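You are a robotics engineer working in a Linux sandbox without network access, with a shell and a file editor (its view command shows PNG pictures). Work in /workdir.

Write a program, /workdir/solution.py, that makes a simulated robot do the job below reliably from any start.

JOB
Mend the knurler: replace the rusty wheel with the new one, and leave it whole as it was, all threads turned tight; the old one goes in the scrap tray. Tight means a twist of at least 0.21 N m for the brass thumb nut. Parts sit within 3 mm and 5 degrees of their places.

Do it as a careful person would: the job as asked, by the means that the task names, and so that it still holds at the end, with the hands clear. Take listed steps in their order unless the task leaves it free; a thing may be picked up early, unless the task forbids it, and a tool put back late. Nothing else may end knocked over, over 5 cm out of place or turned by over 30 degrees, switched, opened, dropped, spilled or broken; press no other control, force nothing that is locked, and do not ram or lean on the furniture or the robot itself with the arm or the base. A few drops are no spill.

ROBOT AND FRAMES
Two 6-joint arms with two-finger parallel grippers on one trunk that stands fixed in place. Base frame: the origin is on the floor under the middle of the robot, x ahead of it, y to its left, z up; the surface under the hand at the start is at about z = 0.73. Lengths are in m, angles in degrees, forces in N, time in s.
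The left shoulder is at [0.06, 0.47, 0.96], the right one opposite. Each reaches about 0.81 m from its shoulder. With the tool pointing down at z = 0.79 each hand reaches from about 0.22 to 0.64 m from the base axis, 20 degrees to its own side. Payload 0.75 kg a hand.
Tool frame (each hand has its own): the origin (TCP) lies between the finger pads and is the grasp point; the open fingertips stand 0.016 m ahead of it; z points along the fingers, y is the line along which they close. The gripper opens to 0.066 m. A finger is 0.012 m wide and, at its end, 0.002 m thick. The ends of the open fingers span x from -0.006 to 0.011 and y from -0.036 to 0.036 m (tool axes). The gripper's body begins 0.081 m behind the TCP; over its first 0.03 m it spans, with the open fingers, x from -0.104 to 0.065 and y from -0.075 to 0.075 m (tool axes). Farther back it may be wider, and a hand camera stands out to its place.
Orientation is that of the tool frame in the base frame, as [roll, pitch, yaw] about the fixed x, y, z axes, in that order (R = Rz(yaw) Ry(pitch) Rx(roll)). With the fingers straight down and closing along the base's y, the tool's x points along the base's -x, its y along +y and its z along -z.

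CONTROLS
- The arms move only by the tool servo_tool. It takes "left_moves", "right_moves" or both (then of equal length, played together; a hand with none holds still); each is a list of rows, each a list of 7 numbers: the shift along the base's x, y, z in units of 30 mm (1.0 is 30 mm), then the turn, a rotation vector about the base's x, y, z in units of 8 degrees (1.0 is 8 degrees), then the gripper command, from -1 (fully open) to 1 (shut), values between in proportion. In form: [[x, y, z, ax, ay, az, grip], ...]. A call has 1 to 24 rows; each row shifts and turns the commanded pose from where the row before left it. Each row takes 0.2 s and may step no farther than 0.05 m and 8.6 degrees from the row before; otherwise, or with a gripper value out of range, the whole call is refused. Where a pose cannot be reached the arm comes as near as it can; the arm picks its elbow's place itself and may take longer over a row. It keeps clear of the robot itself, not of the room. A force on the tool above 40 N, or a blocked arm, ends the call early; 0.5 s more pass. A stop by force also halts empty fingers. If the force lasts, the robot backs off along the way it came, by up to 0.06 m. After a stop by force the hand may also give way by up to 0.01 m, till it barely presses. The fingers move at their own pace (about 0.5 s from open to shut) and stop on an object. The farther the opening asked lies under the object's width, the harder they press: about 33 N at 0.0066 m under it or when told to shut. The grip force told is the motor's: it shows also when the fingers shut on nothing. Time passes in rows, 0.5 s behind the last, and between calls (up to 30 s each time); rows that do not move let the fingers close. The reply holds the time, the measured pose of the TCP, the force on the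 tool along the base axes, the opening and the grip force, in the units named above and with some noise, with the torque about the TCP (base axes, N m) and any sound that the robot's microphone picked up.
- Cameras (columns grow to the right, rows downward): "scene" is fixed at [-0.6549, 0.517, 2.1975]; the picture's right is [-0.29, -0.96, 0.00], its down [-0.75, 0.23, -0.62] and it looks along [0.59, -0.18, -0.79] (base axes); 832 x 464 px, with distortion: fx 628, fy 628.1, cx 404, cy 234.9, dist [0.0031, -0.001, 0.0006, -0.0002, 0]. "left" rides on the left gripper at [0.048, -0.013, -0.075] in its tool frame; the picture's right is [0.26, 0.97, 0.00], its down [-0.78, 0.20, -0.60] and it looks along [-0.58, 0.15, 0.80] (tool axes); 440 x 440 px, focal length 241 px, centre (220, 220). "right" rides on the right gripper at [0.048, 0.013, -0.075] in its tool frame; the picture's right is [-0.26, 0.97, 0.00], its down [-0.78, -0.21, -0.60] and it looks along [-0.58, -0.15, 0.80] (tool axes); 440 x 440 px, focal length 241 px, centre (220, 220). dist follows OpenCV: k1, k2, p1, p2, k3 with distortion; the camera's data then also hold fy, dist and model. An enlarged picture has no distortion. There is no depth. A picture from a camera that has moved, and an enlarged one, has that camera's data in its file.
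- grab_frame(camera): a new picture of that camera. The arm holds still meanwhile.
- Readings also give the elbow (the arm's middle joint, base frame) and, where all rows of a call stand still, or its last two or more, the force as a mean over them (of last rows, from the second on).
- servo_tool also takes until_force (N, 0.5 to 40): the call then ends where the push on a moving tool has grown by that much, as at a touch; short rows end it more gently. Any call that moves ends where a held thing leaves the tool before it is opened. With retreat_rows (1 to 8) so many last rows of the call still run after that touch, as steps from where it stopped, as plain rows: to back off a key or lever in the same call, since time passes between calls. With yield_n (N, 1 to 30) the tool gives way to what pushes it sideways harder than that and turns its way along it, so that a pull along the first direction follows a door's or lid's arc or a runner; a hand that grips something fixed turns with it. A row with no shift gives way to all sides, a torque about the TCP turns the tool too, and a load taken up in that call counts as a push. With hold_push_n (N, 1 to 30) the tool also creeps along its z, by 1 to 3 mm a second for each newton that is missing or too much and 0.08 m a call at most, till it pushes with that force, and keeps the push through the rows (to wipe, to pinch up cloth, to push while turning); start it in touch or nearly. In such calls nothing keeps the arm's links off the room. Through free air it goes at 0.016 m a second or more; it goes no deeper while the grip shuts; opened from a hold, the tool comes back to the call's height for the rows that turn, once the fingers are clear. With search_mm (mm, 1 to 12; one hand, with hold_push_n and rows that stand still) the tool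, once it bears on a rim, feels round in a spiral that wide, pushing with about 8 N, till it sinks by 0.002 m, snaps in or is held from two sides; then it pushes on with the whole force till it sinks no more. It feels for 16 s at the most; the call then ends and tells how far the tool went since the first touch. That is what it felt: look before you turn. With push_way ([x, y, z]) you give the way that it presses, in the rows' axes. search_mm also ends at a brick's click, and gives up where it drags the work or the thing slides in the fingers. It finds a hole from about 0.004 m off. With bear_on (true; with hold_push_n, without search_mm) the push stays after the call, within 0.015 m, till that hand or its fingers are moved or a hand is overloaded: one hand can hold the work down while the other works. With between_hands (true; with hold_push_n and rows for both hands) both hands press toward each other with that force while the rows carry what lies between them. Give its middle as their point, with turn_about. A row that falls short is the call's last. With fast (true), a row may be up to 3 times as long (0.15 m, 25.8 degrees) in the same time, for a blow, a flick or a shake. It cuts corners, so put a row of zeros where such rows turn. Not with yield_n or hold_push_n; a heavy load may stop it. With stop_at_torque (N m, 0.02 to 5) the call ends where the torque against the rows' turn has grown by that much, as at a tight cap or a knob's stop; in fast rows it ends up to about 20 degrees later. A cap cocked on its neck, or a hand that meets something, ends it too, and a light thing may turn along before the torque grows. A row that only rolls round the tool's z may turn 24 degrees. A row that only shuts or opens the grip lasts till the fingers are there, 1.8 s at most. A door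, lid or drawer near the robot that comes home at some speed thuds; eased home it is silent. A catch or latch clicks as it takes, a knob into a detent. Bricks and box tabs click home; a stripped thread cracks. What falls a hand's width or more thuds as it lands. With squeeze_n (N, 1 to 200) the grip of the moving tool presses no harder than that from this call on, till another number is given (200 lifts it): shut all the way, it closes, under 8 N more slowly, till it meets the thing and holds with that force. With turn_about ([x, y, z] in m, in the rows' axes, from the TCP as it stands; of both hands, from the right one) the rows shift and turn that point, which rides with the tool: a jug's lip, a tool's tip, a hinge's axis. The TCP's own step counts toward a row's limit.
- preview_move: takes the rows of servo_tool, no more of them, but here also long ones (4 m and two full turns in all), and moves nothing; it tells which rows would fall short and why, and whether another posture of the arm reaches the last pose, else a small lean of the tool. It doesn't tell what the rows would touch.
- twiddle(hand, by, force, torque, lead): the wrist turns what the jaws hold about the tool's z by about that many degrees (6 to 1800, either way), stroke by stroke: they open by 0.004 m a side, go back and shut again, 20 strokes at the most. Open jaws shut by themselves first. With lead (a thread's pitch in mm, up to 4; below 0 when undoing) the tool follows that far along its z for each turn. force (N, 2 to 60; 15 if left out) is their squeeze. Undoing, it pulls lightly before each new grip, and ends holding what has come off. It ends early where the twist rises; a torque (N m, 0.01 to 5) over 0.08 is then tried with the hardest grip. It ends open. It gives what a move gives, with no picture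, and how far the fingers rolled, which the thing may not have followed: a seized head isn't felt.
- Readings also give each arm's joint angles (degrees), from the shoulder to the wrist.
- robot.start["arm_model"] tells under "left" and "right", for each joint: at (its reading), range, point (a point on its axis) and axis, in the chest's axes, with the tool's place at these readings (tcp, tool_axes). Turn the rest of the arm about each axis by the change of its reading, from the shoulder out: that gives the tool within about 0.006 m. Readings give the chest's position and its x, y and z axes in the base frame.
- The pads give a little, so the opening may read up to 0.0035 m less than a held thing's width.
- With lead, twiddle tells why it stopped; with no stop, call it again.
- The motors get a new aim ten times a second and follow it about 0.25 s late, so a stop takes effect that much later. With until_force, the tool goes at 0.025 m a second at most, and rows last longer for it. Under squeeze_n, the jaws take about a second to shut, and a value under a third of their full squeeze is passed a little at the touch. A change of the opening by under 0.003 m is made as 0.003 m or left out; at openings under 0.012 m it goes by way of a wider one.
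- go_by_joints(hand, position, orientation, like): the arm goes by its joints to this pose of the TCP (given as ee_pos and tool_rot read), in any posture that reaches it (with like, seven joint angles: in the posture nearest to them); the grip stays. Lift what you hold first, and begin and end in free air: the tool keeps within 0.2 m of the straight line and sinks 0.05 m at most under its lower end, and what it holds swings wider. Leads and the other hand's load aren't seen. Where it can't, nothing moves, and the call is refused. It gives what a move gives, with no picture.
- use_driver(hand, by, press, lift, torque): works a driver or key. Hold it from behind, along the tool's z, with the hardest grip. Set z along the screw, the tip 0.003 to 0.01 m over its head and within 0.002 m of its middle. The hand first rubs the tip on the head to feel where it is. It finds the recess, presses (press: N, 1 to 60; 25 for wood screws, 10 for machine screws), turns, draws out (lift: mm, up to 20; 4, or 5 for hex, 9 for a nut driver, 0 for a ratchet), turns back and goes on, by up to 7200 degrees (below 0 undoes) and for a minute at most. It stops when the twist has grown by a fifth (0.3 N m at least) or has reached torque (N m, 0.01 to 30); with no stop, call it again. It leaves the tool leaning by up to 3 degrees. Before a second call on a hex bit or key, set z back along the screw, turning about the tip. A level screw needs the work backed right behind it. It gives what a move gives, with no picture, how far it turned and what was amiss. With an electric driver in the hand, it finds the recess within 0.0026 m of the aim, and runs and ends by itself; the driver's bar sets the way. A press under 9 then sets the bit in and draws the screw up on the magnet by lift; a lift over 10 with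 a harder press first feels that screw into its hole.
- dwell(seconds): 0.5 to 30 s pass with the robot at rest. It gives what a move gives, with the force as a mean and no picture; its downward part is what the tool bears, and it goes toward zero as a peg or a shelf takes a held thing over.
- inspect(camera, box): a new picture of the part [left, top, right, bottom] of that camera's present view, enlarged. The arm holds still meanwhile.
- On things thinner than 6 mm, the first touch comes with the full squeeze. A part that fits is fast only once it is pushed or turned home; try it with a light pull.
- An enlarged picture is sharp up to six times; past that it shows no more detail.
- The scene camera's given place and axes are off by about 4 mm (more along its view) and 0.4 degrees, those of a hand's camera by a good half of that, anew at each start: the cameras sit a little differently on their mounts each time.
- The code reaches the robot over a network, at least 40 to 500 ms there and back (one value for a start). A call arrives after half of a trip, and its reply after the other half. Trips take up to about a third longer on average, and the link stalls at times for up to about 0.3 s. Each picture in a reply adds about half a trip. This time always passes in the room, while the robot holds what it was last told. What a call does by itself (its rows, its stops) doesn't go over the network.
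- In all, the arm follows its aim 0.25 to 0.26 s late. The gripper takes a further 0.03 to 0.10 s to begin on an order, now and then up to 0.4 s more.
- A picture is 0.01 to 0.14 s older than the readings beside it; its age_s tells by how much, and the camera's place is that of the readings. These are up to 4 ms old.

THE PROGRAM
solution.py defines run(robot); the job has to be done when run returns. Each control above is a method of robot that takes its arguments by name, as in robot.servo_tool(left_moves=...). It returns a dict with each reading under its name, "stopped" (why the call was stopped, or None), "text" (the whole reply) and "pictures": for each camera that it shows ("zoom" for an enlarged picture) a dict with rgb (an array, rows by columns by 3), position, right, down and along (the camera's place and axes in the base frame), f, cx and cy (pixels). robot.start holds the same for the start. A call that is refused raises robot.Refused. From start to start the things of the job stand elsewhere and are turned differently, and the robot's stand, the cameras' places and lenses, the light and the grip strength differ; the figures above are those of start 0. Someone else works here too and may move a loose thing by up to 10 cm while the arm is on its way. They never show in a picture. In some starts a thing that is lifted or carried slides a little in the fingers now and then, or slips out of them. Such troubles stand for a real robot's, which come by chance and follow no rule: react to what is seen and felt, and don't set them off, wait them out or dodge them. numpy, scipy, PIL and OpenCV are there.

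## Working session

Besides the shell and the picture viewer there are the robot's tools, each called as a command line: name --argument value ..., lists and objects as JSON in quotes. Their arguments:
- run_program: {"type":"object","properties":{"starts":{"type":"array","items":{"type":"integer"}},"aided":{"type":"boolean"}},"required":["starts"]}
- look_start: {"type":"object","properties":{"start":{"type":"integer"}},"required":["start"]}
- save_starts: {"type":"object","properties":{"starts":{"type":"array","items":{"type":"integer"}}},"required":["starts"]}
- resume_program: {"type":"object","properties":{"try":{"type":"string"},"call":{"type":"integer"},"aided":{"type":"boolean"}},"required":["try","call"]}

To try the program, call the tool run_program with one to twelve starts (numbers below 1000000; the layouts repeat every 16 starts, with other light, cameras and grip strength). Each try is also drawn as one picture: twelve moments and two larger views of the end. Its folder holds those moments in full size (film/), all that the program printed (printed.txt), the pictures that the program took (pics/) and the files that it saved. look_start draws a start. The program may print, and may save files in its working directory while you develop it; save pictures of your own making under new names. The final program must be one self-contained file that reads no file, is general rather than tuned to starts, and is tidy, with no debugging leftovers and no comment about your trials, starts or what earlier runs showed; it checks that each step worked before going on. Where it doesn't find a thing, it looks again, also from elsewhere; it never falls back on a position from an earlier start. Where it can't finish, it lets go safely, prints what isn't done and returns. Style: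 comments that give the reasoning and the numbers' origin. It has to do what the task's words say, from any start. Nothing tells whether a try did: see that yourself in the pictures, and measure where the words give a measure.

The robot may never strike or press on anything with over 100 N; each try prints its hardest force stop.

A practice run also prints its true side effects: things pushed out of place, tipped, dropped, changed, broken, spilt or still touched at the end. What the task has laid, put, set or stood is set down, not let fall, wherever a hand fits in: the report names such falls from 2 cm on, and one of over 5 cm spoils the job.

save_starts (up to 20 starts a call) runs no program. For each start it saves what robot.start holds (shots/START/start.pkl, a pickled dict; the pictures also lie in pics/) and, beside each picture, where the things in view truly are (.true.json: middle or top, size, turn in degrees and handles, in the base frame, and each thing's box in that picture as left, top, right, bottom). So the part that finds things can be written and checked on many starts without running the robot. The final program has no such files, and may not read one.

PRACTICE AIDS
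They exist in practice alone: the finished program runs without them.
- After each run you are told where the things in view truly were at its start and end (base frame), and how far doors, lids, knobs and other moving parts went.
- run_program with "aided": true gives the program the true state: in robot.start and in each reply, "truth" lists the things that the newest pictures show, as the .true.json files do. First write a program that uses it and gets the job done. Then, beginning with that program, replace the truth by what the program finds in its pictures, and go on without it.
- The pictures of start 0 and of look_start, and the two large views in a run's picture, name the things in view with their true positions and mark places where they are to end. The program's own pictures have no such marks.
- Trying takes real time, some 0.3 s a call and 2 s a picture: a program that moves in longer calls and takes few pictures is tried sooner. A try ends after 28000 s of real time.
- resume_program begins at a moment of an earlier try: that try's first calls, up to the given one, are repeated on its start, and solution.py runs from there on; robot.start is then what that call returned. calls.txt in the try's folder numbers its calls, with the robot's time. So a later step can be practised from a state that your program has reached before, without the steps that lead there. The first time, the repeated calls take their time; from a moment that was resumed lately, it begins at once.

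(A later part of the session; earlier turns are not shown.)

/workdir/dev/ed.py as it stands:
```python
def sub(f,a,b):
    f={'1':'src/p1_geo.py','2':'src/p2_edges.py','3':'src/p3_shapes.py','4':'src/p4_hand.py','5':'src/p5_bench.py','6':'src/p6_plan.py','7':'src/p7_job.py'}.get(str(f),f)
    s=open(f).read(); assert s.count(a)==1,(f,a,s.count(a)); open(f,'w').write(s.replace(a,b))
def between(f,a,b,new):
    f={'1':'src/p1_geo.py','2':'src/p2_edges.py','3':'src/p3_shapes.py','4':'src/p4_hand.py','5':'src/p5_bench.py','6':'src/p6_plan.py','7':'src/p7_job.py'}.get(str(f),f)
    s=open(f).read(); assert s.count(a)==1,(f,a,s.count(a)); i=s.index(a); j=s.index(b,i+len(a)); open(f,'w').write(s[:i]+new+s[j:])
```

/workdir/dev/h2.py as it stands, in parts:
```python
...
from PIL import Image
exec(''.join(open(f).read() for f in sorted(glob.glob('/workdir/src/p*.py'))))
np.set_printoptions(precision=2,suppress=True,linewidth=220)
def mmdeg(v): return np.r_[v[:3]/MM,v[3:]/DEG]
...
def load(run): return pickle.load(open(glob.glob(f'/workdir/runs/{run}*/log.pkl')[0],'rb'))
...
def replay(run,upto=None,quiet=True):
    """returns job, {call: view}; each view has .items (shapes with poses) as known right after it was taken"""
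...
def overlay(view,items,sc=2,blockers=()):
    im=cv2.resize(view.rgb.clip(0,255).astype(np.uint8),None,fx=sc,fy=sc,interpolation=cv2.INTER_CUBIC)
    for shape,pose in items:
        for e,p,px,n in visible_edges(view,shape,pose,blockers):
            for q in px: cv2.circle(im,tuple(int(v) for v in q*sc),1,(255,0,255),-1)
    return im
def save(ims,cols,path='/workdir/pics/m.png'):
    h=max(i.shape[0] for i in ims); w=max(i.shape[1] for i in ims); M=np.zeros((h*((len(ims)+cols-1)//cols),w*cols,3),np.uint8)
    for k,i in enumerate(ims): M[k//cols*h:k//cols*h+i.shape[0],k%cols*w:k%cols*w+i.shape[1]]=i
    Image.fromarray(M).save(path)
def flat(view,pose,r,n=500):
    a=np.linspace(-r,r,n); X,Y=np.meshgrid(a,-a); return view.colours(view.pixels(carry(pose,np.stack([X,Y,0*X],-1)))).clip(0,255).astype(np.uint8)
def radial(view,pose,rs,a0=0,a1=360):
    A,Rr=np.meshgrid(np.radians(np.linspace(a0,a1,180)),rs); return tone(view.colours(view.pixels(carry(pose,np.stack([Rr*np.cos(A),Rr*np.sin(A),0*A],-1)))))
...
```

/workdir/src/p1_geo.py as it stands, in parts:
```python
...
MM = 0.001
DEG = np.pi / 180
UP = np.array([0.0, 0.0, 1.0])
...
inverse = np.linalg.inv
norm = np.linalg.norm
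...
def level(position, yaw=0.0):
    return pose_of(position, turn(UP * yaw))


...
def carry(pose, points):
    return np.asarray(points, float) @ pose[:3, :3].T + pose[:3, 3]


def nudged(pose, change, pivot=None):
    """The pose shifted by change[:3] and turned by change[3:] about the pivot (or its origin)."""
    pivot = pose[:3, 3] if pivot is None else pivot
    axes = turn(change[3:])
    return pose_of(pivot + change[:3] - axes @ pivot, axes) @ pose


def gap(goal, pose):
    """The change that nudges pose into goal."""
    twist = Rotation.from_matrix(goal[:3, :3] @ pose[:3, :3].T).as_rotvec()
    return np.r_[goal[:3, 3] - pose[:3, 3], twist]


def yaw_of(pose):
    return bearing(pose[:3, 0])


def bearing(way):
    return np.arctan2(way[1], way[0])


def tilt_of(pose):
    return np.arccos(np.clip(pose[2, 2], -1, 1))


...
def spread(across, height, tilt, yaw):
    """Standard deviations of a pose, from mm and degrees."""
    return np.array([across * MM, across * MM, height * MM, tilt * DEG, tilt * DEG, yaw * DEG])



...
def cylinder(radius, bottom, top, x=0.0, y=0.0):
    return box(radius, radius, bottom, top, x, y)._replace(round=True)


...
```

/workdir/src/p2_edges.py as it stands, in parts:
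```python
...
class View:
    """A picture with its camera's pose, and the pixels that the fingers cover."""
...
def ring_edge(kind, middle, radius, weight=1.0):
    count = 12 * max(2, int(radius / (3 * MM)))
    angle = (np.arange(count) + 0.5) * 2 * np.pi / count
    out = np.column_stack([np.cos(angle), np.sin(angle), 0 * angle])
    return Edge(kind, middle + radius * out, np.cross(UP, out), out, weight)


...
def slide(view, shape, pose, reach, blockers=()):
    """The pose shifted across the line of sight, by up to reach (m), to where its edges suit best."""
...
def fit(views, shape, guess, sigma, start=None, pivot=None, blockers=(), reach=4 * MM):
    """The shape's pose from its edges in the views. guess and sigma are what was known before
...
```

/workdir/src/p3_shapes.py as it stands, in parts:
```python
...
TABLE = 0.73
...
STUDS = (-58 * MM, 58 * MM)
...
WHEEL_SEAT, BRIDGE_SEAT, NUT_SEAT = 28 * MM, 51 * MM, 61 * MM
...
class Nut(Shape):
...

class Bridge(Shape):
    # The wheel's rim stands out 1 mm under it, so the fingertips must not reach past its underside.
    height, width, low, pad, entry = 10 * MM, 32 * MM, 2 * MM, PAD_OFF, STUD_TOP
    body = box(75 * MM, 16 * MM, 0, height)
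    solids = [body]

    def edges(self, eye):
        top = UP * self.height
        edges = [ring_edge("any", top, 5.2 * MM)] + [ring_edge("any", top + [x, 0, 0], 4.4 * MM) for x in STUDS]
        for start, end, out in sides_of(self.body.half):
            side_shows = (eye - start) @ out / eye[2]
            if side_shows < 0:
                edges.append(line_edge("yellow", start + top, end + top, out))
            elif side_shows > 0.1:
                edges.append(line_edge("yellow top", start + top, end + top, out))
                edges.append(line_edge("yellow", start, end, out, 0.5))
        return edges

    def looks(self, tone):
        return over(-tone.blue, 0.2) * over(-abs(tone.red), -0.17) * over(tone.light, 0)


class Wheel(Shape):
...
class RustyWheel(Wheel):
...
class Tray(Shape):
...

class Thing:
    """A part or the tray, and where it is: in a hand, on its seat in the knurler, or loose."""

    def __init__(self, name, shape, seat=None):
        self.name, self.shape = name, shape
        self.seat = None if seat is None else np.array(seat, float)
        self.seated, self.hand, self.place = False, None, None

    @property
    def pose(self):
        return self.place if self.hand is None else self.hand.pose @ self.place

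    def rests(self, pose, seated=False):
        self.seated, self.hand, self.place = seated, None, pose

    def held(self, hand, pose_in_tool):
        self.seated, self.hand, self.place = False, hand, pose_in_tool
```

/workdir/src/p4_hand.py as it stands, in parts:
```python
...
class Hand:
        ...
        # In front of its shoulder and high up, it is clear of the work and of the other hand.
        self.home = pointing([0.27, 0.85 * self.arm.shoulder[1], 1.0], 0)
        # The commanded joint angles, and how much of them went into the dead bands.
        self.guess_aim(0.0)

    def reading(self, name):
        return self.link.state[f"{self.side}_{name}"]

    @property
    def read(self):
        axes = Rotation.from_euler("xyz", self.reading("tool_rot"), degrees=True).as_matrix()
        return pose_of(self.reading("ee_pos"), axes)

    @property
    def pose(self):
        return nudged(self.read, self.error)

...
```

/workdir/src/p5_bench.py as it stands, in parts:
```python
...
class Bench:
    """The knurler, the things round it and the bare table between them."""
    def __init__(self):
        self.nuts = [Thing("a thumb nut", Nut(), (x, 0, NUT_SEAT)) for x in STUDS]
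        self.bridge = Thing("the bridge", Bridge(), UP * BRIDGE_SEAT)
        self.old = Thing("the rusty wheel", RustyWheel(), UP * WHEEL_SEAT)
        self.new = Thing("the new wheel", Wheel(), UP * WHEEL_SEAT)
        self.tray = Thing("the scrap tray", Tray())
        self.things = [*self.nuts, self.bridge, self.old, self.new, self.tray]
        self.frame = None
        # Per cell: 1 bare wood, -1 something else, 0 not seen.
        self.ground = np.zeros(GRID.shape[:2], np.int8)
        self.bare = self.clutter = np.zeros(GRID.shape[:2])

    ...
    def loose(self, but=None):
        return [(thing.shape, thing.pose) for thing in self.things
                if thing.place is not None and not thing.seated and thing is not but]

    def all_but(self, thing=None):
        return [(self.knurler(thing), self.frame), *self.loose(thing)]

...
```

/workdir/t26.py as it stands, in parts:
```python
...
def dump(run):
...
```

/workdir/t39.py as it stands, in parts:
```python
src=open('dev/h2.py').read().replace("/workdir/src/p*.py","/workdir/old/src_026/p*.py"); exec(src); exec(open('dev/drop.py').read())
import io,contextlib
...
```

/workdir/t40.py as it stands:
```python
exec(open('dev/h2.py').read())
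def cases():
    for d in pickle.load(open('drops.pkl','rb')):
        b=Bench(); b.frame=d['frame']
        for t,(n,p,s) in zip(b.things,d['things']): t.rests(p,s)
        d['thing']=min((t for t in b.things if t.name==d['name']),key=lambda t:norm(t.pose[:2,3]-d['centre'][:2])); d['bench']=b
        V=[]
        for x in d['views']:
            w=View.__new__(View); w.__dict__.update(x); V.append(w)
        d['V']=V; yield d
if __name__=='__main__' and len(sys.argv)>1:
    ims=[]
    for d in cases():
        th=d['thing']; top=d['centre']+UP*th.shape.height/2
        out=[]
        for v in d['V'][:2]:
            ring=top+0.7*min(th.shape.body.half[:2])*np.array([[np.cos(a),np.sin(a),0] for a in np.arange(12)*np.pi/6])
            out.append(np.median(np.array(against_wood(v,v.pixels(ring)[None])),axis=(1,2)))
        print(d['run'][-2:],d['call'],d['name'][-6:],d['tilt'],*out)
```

View /workdir/pics/m.png

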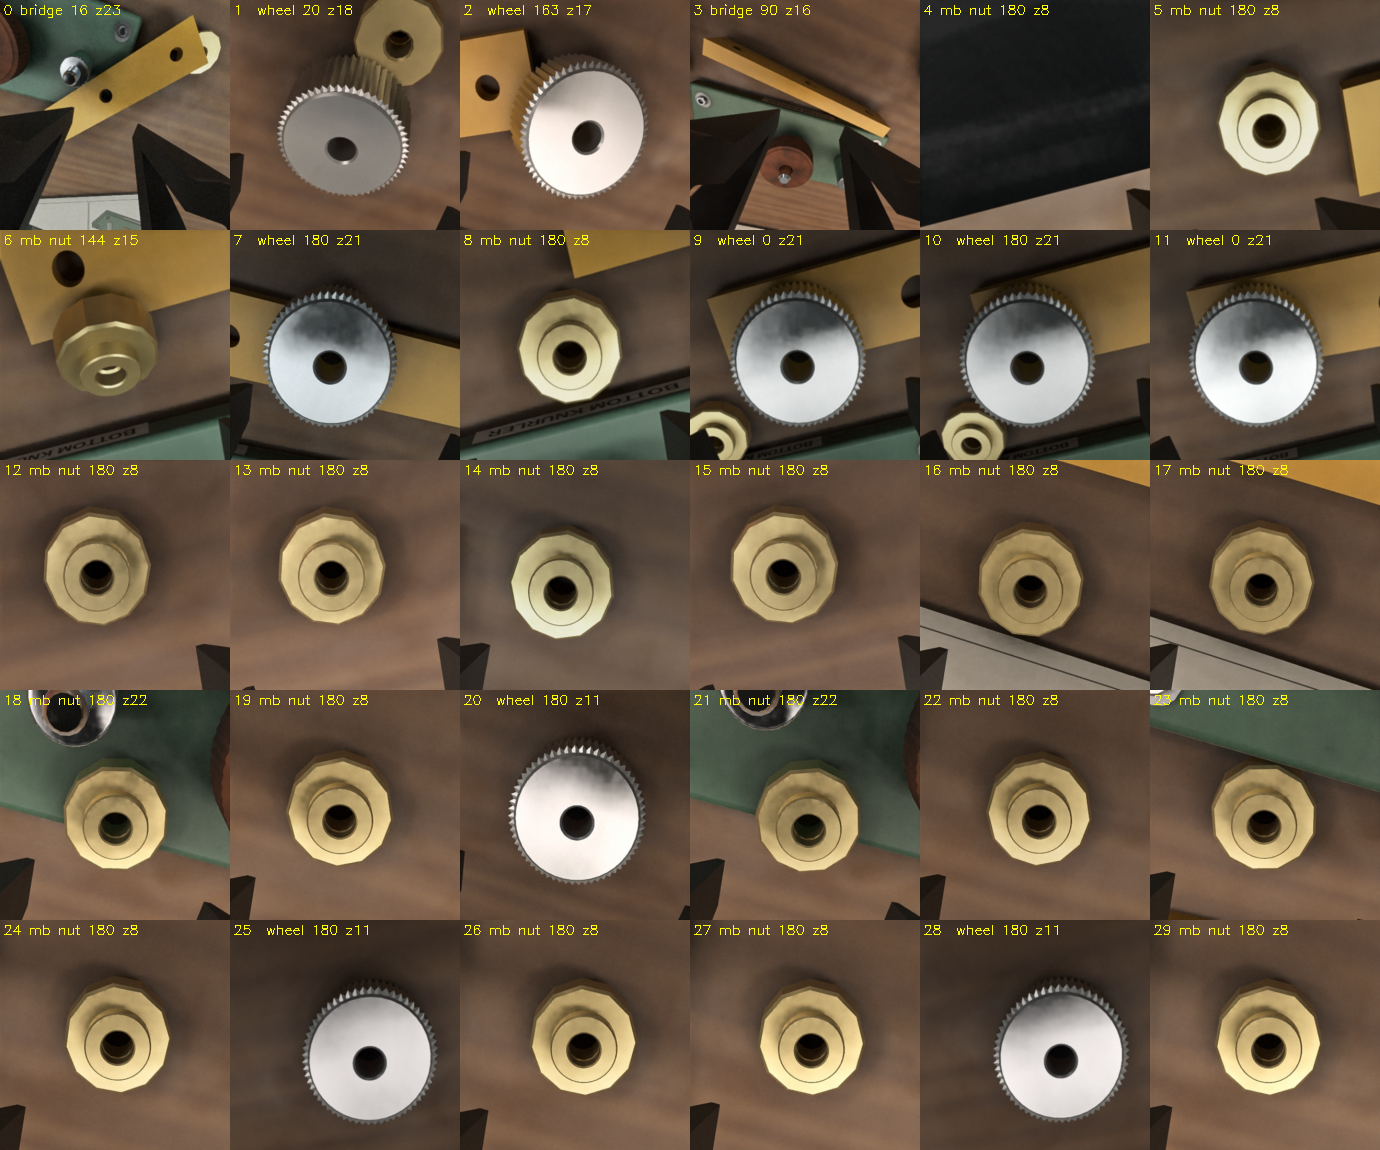

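```bash
cd /workdir && cat > t42.py <<'EOF'
exec(open('t40.py').read().split("if __name__")[0])
class Up(Nut):
    def edges(self, eye): return [ring_edge("bright", UP*9.7*MM, 13.97*MM), ring_edge("dark", UP*16*MM, 4.5*MM)]
C=[d for d in cases() if 'nut' in d['name'] and d['tilt']==180][1:]
ims=[];P=[];Q=[]
for d in C:
    v=d['V'][-1]; g=level(d['centre']-UP*8*MM); s=Up()
    f=fit([v],s,g,spread(8,.3,.7,6),slide(v,s,g,15*MM),reach=3*MM)
    rs=np.arange(3,16,.1)*MM
    top=level(f.pose[:3,3]+UP*16*MM); eye=carry(inverse(top),v.pose[:3,3]); a=bearing(eye)/DEG
    P.append([np.median(radial(v,top,rs,a+x-40,a+x+40).light,1) for x in (0,90,180,270)])
    print(round(f.share,2),mmdeg(gap(f.pose,g)),eye/MM)
    if len(ims)<8: ims.append(flat(v,level(top[:3,3],a*DEG),17*MM,340))
P=np.array(P); P-=P[:,:,25:35].mean((1,2),keepdims=True)
for r,row in list(zip(rs/MM,np.median(P,0).T))[:70:2]: print('%.1f'%r,row)
save(ims,4)
EOF
python3 t42.py
```

```text
0.63 [-0.24  1.01  0.04 -0.02 -0.08 -0.19] [-41.49   8.77 147.31]
0.63 [-1.13 -1.26  0.03 -0.02 -0.06  0.11] [-41.81  11.82 146.05]
0.8 [-5.66 -4.32 -0.    0.03 -0.02 -0.  ] [-35.12  10.98 143.58]
0.8 [-5.41 -4.01  0.01 -0.01 -0.01 -0.  ] [-38.49  13.33 146.3 ]
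0.75 [ 1.33 -5.16  0.03  0.02 -0.07 -0.05] [-42.47 -11.25 149.06]
0.8 [-5.24 -5.3   0.01  0.01 -0.01 -0.  ] [-38.58  15.69 147.7 ]
0.8 [ 1.37 -1.37  0.01 -0.01  0.01 -0.  ] [-26.12 -38.47 147.45]
0.76 [ 1.61 -1.82  0.01 -0.03  0.01 -0.01] [-24.88 -38.81 145.85]
0.73 [ 0.88  0.48  0.03  0.07 -0.03 -0.  ] [-25.01 -41.44 132.36]
0.8 [-0.09  0.23  0.02  0.04 -0.05 -0.  ] [-23.6  -39.34 143.91]
0.73 [-0.18  0.88  0.03  0.07 -0.04  0.  ] [-23.63 -42.09 131.13]
0.8 [-0.52  0.17  0.03  0.06 -0.04  0.01] [-22.67 -41.16 146.17]
0.8 [ 0.5   0.33  0.02  0.07 -0.01  0.01] [-24.85 -43.13 145.4 ]
0.76 [-1.12 -0.68  0.03  0.06 -0.04  0.02] [-23.34 -39.87 146.11]
0.76 [-1.77 -0.03  0.03  0.07 -0.04 -0.02] [-21.24 -40.61 146.  ]
0.76 [-1.17 -0.33  0.03  0.07 -0.04 -0.03] [-23.71 -41.04 145.91]
0.8 [-1.39 -0.29  0.03  0.07 -0.04  0.  ] [-21.4  -40.94 144.58]
3.0 [-2.93 -1.88 -1.42 -1.56]
3.2 [-2.93 -1.86 -1.5  -1.51]
3.4 [-2.93 -1.63 -1.47 -1.47]
3.6 [-2.9  -1.48 -1.46 -1.36]
3.8 [-2.91 -1.45 -1.45 -1.32]
4.0 [-2.84 -1.31 -1.09 -1.26]
4.2 [-2.62 -1.11 -0.73 -1.2 ]
4.4 [-2.58 -0.92 -0.58 -0.9 ]
4.6 [-1.49 -0.6  -0.13 -0.59]
4.8 [-0.66 -0.06  0.13 -0.35]
5.0 [-0.23 -0.02  0.12  0.02]
5.2 [-0.11 -0.02  0.12  0.04]
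5.4 [-0.11 -0.03  0.13  0.03]
5.6 [-0.11 -0.03  0.13  0.03]
5.8 [-0.12 -0.04  0.14  0.03]
6.0 [-0.11 -0.05  0.15  0.03]
6.2 [-0.12 -0.04  0.15  0.03]
6.4 [-0.13 -0.04  0.16  0.04]
6.6 [-0.13 -0.04  0.16  0.04]
6.8 [-0.13 -0.05  0.16  0.04]
7.0 [-0.14 -0.06  0.17  0.04]
7.2 [-0.15 -0.05  0.18  0.04]
7.4 [-0.15 -0.05  0.18  0.04]
7.6 [-0.15 -0.04  0.18  0.04]
7.8 [-0.15 -0.04  0.19  0.05]
8.0 [-0.15 -0.04  0.19  0.05]
8.2 [-0.16 -0.04  0.16  0.05]
8.4 [-0.16 -0.11  0.    0.05]
8.6 [-0.18 -0.32 -0.1  -0.09]
8.8 [-0.37 -0.37  0.15 -0.33]
9.0 [-0.55 -0.16  0.22 -0.44]
9.2 [-0.68 -0.01  0.21  0.04]
9.4 [-0.6   0.01  0.21  0.12]
9.6 [-0.59  0.02  0.21  0.11]
9.8 [-0.61  0.04  0.21  0.11]
```

View /workdir/pics/m.png

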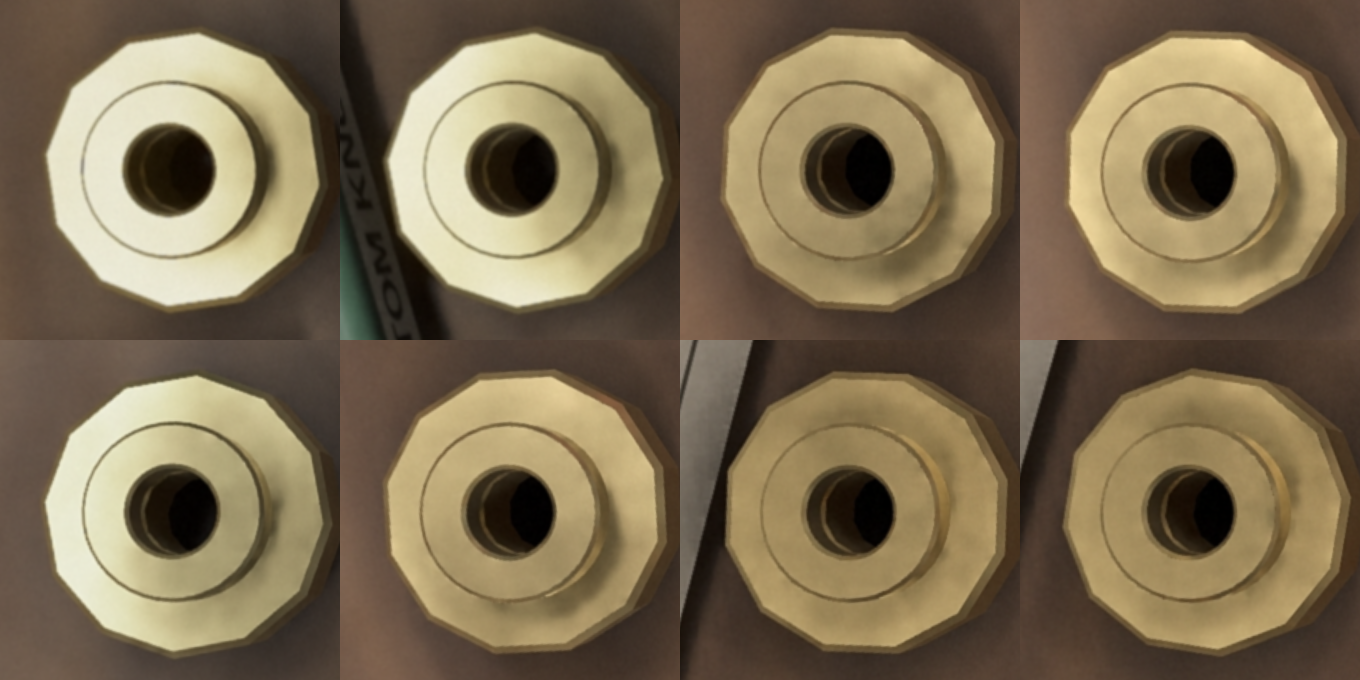

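```bash
cd /workdir && sed -i "s#glob.glob('/workdir/src/p\*.py')#glob.glob(__import__('os').environ.get('SRC','/workdir/src')+'/p*.py')#" dev/h2.py && cat > t43.py <<'EOF'
# collect check() cases: SRC=old/src_025 python3 t43.py out run...
exec(open('dev/h2.py').read())
out=[]
oc=Bench.check; ocu=Bench.close_up; last=[None]
def cu(self,*a):
    last[0]=ocu(self,*a); return last[0]
Bench.close_up=cu
def check(self,hand,thing,guess,doubt=None):
    things=[(t.name,t.pose if t.place is not None else None,t.seated,t.seat) for t in self.things]
    good=oc(self,hand,thing,guess) if doubt is None else oc(self,hand,thing,guess,doubt)
    v={k:x for k,x in last[0].__dict__.items() if k!='hand'}; v['rgb']=v['rgb'].astype(np.float16)
    out.append(dict(run=run,call=CALL[0],view=v,things=things,index=self.things.index(thing),frame=self.frame,guess=guess,doubt=doubt,good=good,pose=thing.pose if good else None))
    return good
Bench.check=check
for run in sys.argv[2:]:
    replay(run); print(run,len(out))
pickle.dump(out,open(sys.argv[1],'wb'))
EOF
(SRC=old/src_025 python3 t43.py dev/checks_025.pkl $(ls runs | grep ^025) > /tmp/a.txt 2>&1 &  SRC=old/src_027 python3 t43.py dev/checks_029.pkl $(ls runs | grep ^029) > /tmp/b.txt 2>&1; wait); cat /tmp/a.txt /tmp/b.txt; ls -la dev/*.pkl
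```

```text
Trying again: a thumb nut did not catch its thread
Trying again: a thumb nut is no longer where it was
025_start18 14
025_start29 26
Trying again: the left hand was stopped: stopped in row 6 (left hand): the held thing left the tool; the commanded pose is now the measured one
025_start33 41
025_start34 52
025_start35 64
025_start37 78
Trying again: the right hand was stopped: stopped in row 7 (right hand): the held thing left the tool; the commanded pose is now the measured one
Trying again: a thumb nut did not catch its thread
Trying again: a thumb nut did not catch its thread
Trying again: a thumb nut did not catch its thread
Trying again: a thumb nut did not catch its thread
Trying again: a thumb nut did not catch its thread
Trying again: a thumb nut did not catch its thread
replay ended: Trouble('too much went wrong with a thumb nut') 358
025_start39 96
025_start40 107
Trying again: the new wheel does not sit in its place
replay ended: Trouble('the new wheel was not found') 254
025_start45 182
Trying again: a thumb nut did not catch its thread
Trying again: the left hand was stopped: stopped in row 1 (left hand): the held thing left the tool; the commanded pose is now the measured one
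Trying again: the left hand was stopped: stopped in row 2 (left hand): the held thing left the tool; the commanded pose is now the measured one
Trying again: the left hand was stopped: stopped in row 2 (left hand): the held thing left the tool; the commanded pose is now the measured one
Trying again: the left hand was stopped: stopped in row 2 (left hand): the held thing left the tool; the commanded pose is now the measured one
Trying again: the left hand was stopped: stopped in row 2 (left hand): the held thing left the tool; the commanded pose is now the measured one
replay ended: Trouble('too much went wrong with a thumb nut') 280
025_start48 225
025_start60 236
Trying again: the fingers missed a thumb nut
025_start63 251
Trying again: the fingers missed a thumb nut
replay ended: Trouble('there is no way to move a thumb nut') 74
029_start39 14
029_start45 27
Trying again: a thumb nut did not catch its thread
029_start48 42
029_start72 53
029_start73 65
029_start75 77
-rw-r--r-- 1 agent agent  66642076 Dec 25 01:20 dev/cases_015_start9.pkl
-rw-r--r-- 1 agent agent 122475410 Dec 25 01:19 dev/cases_016_start16.pkl
-rw-r--r-- 1 agent agent  76119877 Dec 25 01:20 dev/cases_016_start26.pkl
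-rw-r--r-- 1 agent agent 446630617 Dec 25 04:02 dev/checks_025.pkl
-rw-r--r-- 1 agent agent 130931074 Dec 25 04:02 dev/checks_029.pkl
-rw-r--r-- 1 agent agent     16936 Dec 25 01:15 dev/fix_016_start16.pkl
-rw-r--r-- 1 agent agent      6446 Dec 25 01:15 dev/fix_016_start26.pkl
```

```bash
cd /workdir && cat > /tmp/e1.py <<'EOF'
exec(open('dev/ed.py').read())
sub(3,'''class Bridge(Shape):''','''class UpturnedNut(Nut):
    """A nut that has landed on its face. Its collar stands 6 mm over the rim that the fingers hold."""
    low = 2 * MM
    solids = [cylinder(15 * MM, 0, 10 * MM), cylinder(8.6 * MM, 0, Nut.height)]

    def edges(self, eye):
        return [ring_edge("bright", UP * 10 * MM, 13.97 * MM), ring_edge("dark", UP * self.height, 4.65 * MM)]


class Bridge(Shape):''')
between(3,'class Thing:','    @property','''class Thing:
    """A part or the tray, and where it is: in a hand, on its seat in the knurler, or loose. Of its
    forms the first is the right way up, and shape is the present one."""

    def __init__(self, name, forms, seat=None):
        self.name, self.forms, self.shape = name, forms, forms[0]
        self.seat = None if seat is None else np.array(seat, float)
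        self.seated, self.hand, self.place = False, None, None

''')
between(5,'        self.nuts = [Thing(','        self.things =','''        self.nuts = [Thing("a thumb nut", [Nut(), UpturnedNut()], (x, 0, NUT_SEAT)) for x in STUDS]
        self.bridge = Thing("the bridge", [Bridge()], UP * BRIDGE_SEAT)
        self.old = Thing("the rusty wheel", [RustyWheel()], UP * WHEEL_SEAT)
        self.new = Thing("the new wheel", [Wheel()], UP * WHEEL_SEAT)
        self.tray = Thing("the scrap tray", [Tray()])
''')
EOF
python3 /tmp/e1.py && cat > t44.py <<'EOF'
exec(open('dev/h2.py').read())
def allcases(files=('025','029'),drops=True):
    for f in files:
        for d in pickle.load(open(f'dev/checks_{f}.pkl','rb')):
            v=View.__new__(View); v.__dict__.update(d['view']); v.rgb=v.rgb.astype(np.float32); b=Bench(); b.frame=d['frame']
            for t,(n,p,se,seat) in zip(b.things,d['things']):
                if p is not None: t.rests(p,se)
                t.seat=seat
            yield f"{d['run'][1:]} {d['call']}",v,b,b.things[d['index']],d['guess'],d['doubt'],d['good'],None
    if drops:
        rng=np.random.default_rng(0)
        for i,d in enumerate(pickle.load(open('drops.pkl','rb'))):
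            b=Bench(); b.frame=d['frame']
            for t,(n,p,s) in zip(b.things,d['things']): t.rests(p,s)
            th=min((t for t in b.things if t.name==d['name']),key=lambda t:norm(t.pose[:2,3]-d['centre'][:2]))
            v=View.__new__(View); v.__dict__.update(d['views'][-1]); v.rgb=v.rgb.astype(np.float32)
            g=level(np.r_[d['centre'][:2]+rng.normal(size=2)*3*MM,TABLE],yaw_of(th.pose))
            yield f"drop{i} tilt{d['tilt']}",v,b,th,g,None,None,d['centre']
def passes(v,b,th,guess,doubt):
    bl=b.all_but(th); top=carry(guess,UP*th.shape.height); doubt=spread(8,4,.7,6) if doubt is None else doubt
    one=[fit([v],s,guess,doubt,slide(v,s,guess,15*MM,bl),None,bl,3*MM) for s in th.forms]
    tips=[np.zeros(3)]+[22*DEG*np.array([np.cos(a),np.sin(a),0]) for a in np.arange(6)*np.pi/3]
    starts=[nudged(guess,np.r_[0,0,0,t],top) for t in tips]
    two=[max((fit([v],s,st,spread(8,8,15,10),slide(v,s,st,15*MM,bl),top,bl,3*MM) for st in starts),key=lambda f:f.share) for s in th.forms]
    return one,two
if __name__=='__main__':
    for name,v,b,th,guess,doubt,good,centre in allcases(sys.argv[1].split(',') if sys.argv[1]!='-' else (),len(sys.argv)>2):
        if th is b.tray: continue
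        t0=time.time(); one,two=passes(v,b,th,guess,doubt)
        ref=centre if centre is not None else carry(guess,UP*th.shape.height/2)
        print(name,th.name[-6:],good,'C' if doubt is not None else '-',' '.join('%.2f'%f.share for f in one),'|',' '.join('%.2f(%d,t%.0f,%s)'%(f.share,f.count,tilt_of(f.pose)/DEG,np.round((carry(f.pose,UP*th.shape.height/2)-ref)/MM).astype(int)) if f.share>.4 else '%.2f'%f.share for f in two),flush=True)
EOF
time python3 t44.py - d
```

```text
drop0 tilt16 bridge None - 0.34 | 0.92(211,t15,[-1 -1  1])
drop1 tilt20  wheel None - 0.30 | 0.67(78,t19,[0 1 3])
drop2 tilt163  wheel None - 0.33 | 0.93(107,t18,[0 1 0])
drop3 tilt90 bridge None - 0.03 | 0.15
drop4 tilt180 mb nut None - 0.00 0.00 | 0.01 0.00
drop5 tilt180 mb nut None - 0.62 0.83 | 0.63(52,t1,[ 0  1 -5]) 0.92(72,t2,[0 1 0])
drop6 tilt144 mb nut None - 0.09 0.12 | 0.29 0.53(39,t38,[-3 -1  3])
drop7 tilt180  wheel None - 0.95 | 0.95(108,t1,[ 2 -6 -1])
drop8 tilt180 mb nut None - 0.63 0.83 | 0.63(52,t1,[-1 -1 -5]) 0.92(72,t3,[-1 -1  0])
drop9 tilt0  wheel None - 0.95 | 0.95(108,t1,[-1 -3 -1])
drop10 tilt180  wheel None - 0.95 | 0.95(108,t1,[ 0 -3 -1])
drop11 tilt0  wheel None - 0.91 | 0.91(106,t1,[-1 -3 -1])
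drop12 tilt180 mb nut None - 0.63 0.92 | 0.63(54,t2,[-6 -4 -4]) 0.92(72,t1,[-5 -4  1])
drop13 tilt180 mb nut None - 0.63 0.92 | 0.63(54,t1,[-5 -4 -5]) 0.92(72,t0,[-5 -4  1])
drop14 tilt180 mb nut None - 0.63 0.85 | 0.64(50,t3,[ 1 -5 -4]) 0.91(71,t4,[ 1 -5  1])
drop15 tilt180 mb nut None - 0.65 0.92 | 0.65(54,t1,[-5 -5 -5]) 0.92(72,t3,[-5 -5  0])
drop16 tilt180 mb nut None - 0.65 0.79 | 0.68(55,t3,[ 2 -2 -3]) 0.84(66,t5,[ 2 -1  0])
drop17 tilt180 mb nut None - 0.60 0.83 | 0.65(52,t11,[ 2 -2 -4]) 0.84(68,t4,[ 2 -1  1])
drop18 tilt180 mb nut None - 0.66 0.86 | 0.66(52,t1,[ 1  1 -6]) 0.92(72,t1,[1 1 0])
drop19 tilt180 mb nut None - 0.65 0.92 | 0.65(52,t2,[ 0  0 -5]) 0.92(72,t2,[0 1 0])
drop20 tilt180  wheel None - 0.93 | 0.93(106,t1,[-1 -1 -1])
drop21 tilt180 mb nut None - 0.63 0.58 | 0.66(53,t0,[ 0  1 -6]) 0.91(71,t1,[0 1 0])
drop22 tilt180 mb nut None - 0.65 0.92 | 0.65(53,t1,[-1  0 -5]) 0.92(72,t2,[-1  0  0])
drop23 tilt180 mb nut None - 0.63 0.92 | 0.63(53,t1,[ 1  1 -6]) 0.92(72,t2,[ 1  1 -1])
drop24 tilt180 mb nut None - 0.67 0.92 | 0.68(54,t1,[-1 -1 -5]) 0.92(72,t2,[-1  0  0])
drop25 tilt180  wheel None - 0.95 | 0.95(108,t2,[-3  8  1])
drop26 tilt180 mb nut None - 0.67 0.92 | 0.67(54,t0,[-2  0 -4]) 0.92(72,t2,[-2  0  1])
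drop27 tilt180 mb nut None - 0.66 0.92 | 0.67(53,t1,[-1  0 -5]) 0.92(72,t2,[-1  0  0])
drop28 tilt180  wheel None - 0.95 | 0.95(107,t2,[-3  8  1])
drop29 tilt180 mb nut None - 0.67 0.92 | 0.67(53,t1,[-1  0 -5]) 0.92(72,t1,[-1  0  0])
real	0m7.641s
user	0m7.723s
sys	0m0.116s
```

```bash
cd /workdir && (python3 t44.py 025 > /tmp/a.txt & python3 t44.py 029 > /tmp/b.txt; wait); cat /tmp/a.txt /tmp/b.txt | grep ' True ' | sed 's/_start/:/; s/ True//; s/  */ /g' | grep nut | cut -c1-100 | head -90
```

```text
29:39 74 mb nut - 0.82 0.39 | 0.82(67,t2,[-3 1 -1]) 0.47(39,t4,[-3 1 4])
29:45 211 mb nut - 0.92 0.65 | 0.92(72,t1,[-1 0 -1]) 0.74(57,t15,[-1 0 3])
29:45 268 mb nut C 0.80 0.50 | 0.80(63,t0,[ 0 0 -1]) 0.76(60,t14,[0 0 4])
29:45 271 mb nut - 0.79 0.47 | 0.80(62,t0,[ 1 0 -2]) 0.68(55,t15,[1 0 2])
29:45 333 mb nut C 0.92 0.57 | 0.92(72,t1,[1 1 0]) 0.66(52,t13,[1 1 4])
29:48 168 mb nut - 0.51 0.51 | 0.53(43,t5,[1 0 0]) 0.62(49,t14,[1 0 4])
29:48 195 mb nut - 0.49 0.49 | 0.55(46,t5,[-1 1 2]) 0.59(46,t14,[2 1 1])
29:48 247 mb nut C 0.79 0.48 | 0.80(63,t1,[ 1 0 -1]) 0.65(50,t13,[2 0 3])
29:48 250 mb nut - 0.57 0.55 | 0.58(45,t5,[2 0 0]) 0.53(43,t12,[2 0 3])
29:48 302 mb nut C 0.92 0.62 | 0.92(72,t2,[ 0 0 -2]) 0.73(59,t14,[1 0 2])
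29:72 190 mb nut - 0.91 0.56 | 0.91(71,t1,[-1 0 -1]) 0.74(58,t14,[-1 0 4])
29:72 247 mb nut C 0.78 0.48 | 0.80(63,t1,[ 0 0 -1]) 0.65(51,t12,[ 1 -1 3])
29:72 250 mb nut - 0.91 0.55 | 0.92(72,t2,[ 0 -3 0]) 0.72(58,t14,[ 0 -3 4])
29:72 311 mb nut C 0.90 0.57 | 0.90(71,t2,[ 0 0 -1]) 0.69(54,t10,[0 0 3])
29:73 197 mb nut - 0.87 0.51 | 0.86(68,t0,[-1 0 0]) 0.70(55,t15,[-1 0 4])
29:73 252 mb nut C 0.79 0.48 | 0.80(64,t1,[ 0 0 -2]) 0.62(50,t13,[1 0 2])
29:73 256 mb nut - 0.92 0.54 | 0.92(72,t1,[0 0 0]) 0.68(54,t14,[0 0 5])
29:73 314 mb nut C 0.85 0.56 | 0.89(70,t1,[ 0 0 -1]) 0.68(54,t9,[ 0 -1 3])
29:75 180 mb nut - 0.92 0.59 | 0.92(72,t1,[ 1 -1 1]) 0.69(56,t15,[ 1 -1 5])
29:75 233 mb nut C 0.92 0.65 | 0.92(72,t2,[ 0 1 -1]) 0.68(52,t13,[0 1 3])
29:75 237 mb nut - 0.92 0.61 | 0.92(72,t1,[1 0 1]) 0.72(58,t14,[1 0 5])
29:75 296 mb nut C 0.90 0.59 | 0.91(71,t1,[ 0 0 -1]) 0.66(52,t13,[ 1 -1 2])Traceback (most recent call last):
  File "/workdir/t44.py", line 27, in <module>
    for name,v,b,th,guess,doubt,good,centre in allcases(sys.argv[1].split(',') if sys.argv[1]!='-' else (),len(sys.argv)>2):
                                               ~~~~~~~~^^^^^^^^^^^^^^^^^^^^^^^^^^^^^^^^^^^^^^^^^^^^^^^^^^^^^^^^^^^^^^^^^^^^
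  File "/workdir/t44.py", line 4, in allcases
    for d in pickle.load(open(f'dev/checks_{f}.pkl','rb')):
             ~~~~~~~~~~~^^^^^^^^^^^^^^^^^^^^^^^^^^^^^^^^^^
TypeError: Replay.__getattr__.<locals>.f() takes 0 positional arguments but 1 was given
```

```bash
cd /workdir && sleep 1; echo; cat /tmp/a.txt /tmp/b.txt | grep ' True ' | grep -v nut | sed 's/_start/:/; s/ True//; s/  */ /g' | awk '{d=$7+0; if ($5<0.75 || d-$5>0.08) print}' | cut -c1-100; echo FALSE; cat /tmp/a.txt /tmp/b.txt | grep ' False ' | grep '(' | sed 's/_start/:/;  s/  */ /g' | cut -c1-110;  cat /tmp/a.txt /tmp/b.txt | grep -c ' False '
```

```text
29:45 184 bridge - 0.64 | 0.64(191,t0,[1 0 0])
29:73 166 bridge - 0.65 | 0.70(185,t0,[-1 -1 1])
29:75 157 bridge - 0.67 | 0.68(191,t0,[1 0 1])
FALSE
29:39 64 mb nut False - 0.00 0.04 | 0.46(36,t50,[ 2 0 10]) 0.08
29:39 66 mb nut False - 0.02 0.08 | 0.13 0.46(35,t53,[-17 -2 -3])
29:39 67 mb nut False - 0.00 0.03 | 0.46(36,t50,[ 2 0 10]) 0.07
29:48 11 wheel False - 0.24 | 0.52(64,t25,[-13 0 -11])
14
```

```bash
cd /workdir && sed -i "s/if k!='hand'}/if k in ('rgb','focal','centre','size','pose','covered')}/" t43.py && (SRC=old/src_025 python3 t43.py dev/checks_025.pkl $(ls runs | grep ^025) > /tmp/a.txt 2>&1 &  SRC=old/src_027 python3 t43.py dev/checks_029.pkl $(ls runs | grep ^029) > /tmp/b.txt 2>&1; wait); cat > t45.py <<'EOF'
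exec(open('t44.py').read().split("if __name__")[0])
ims=[]
for name,v,b,th,guess,doubt,good,centre in allcases(sys.argv[1].split(','),False):
    if name.replace('_start',':') in sys.argv[2:]:
        one,two=passes(v,b,th,guess,doubt)
        ims.append(overlay(v,[(th.forms[0],two[0].pose)],1,b.all_but(th)))
save(ims,3)
EOF
python3 t45.py 029 "29:48 168" "29:48 195" "29:48 250" "29:39 64" "29:39 66" "29:48 11"
```

```text
(no output)
```

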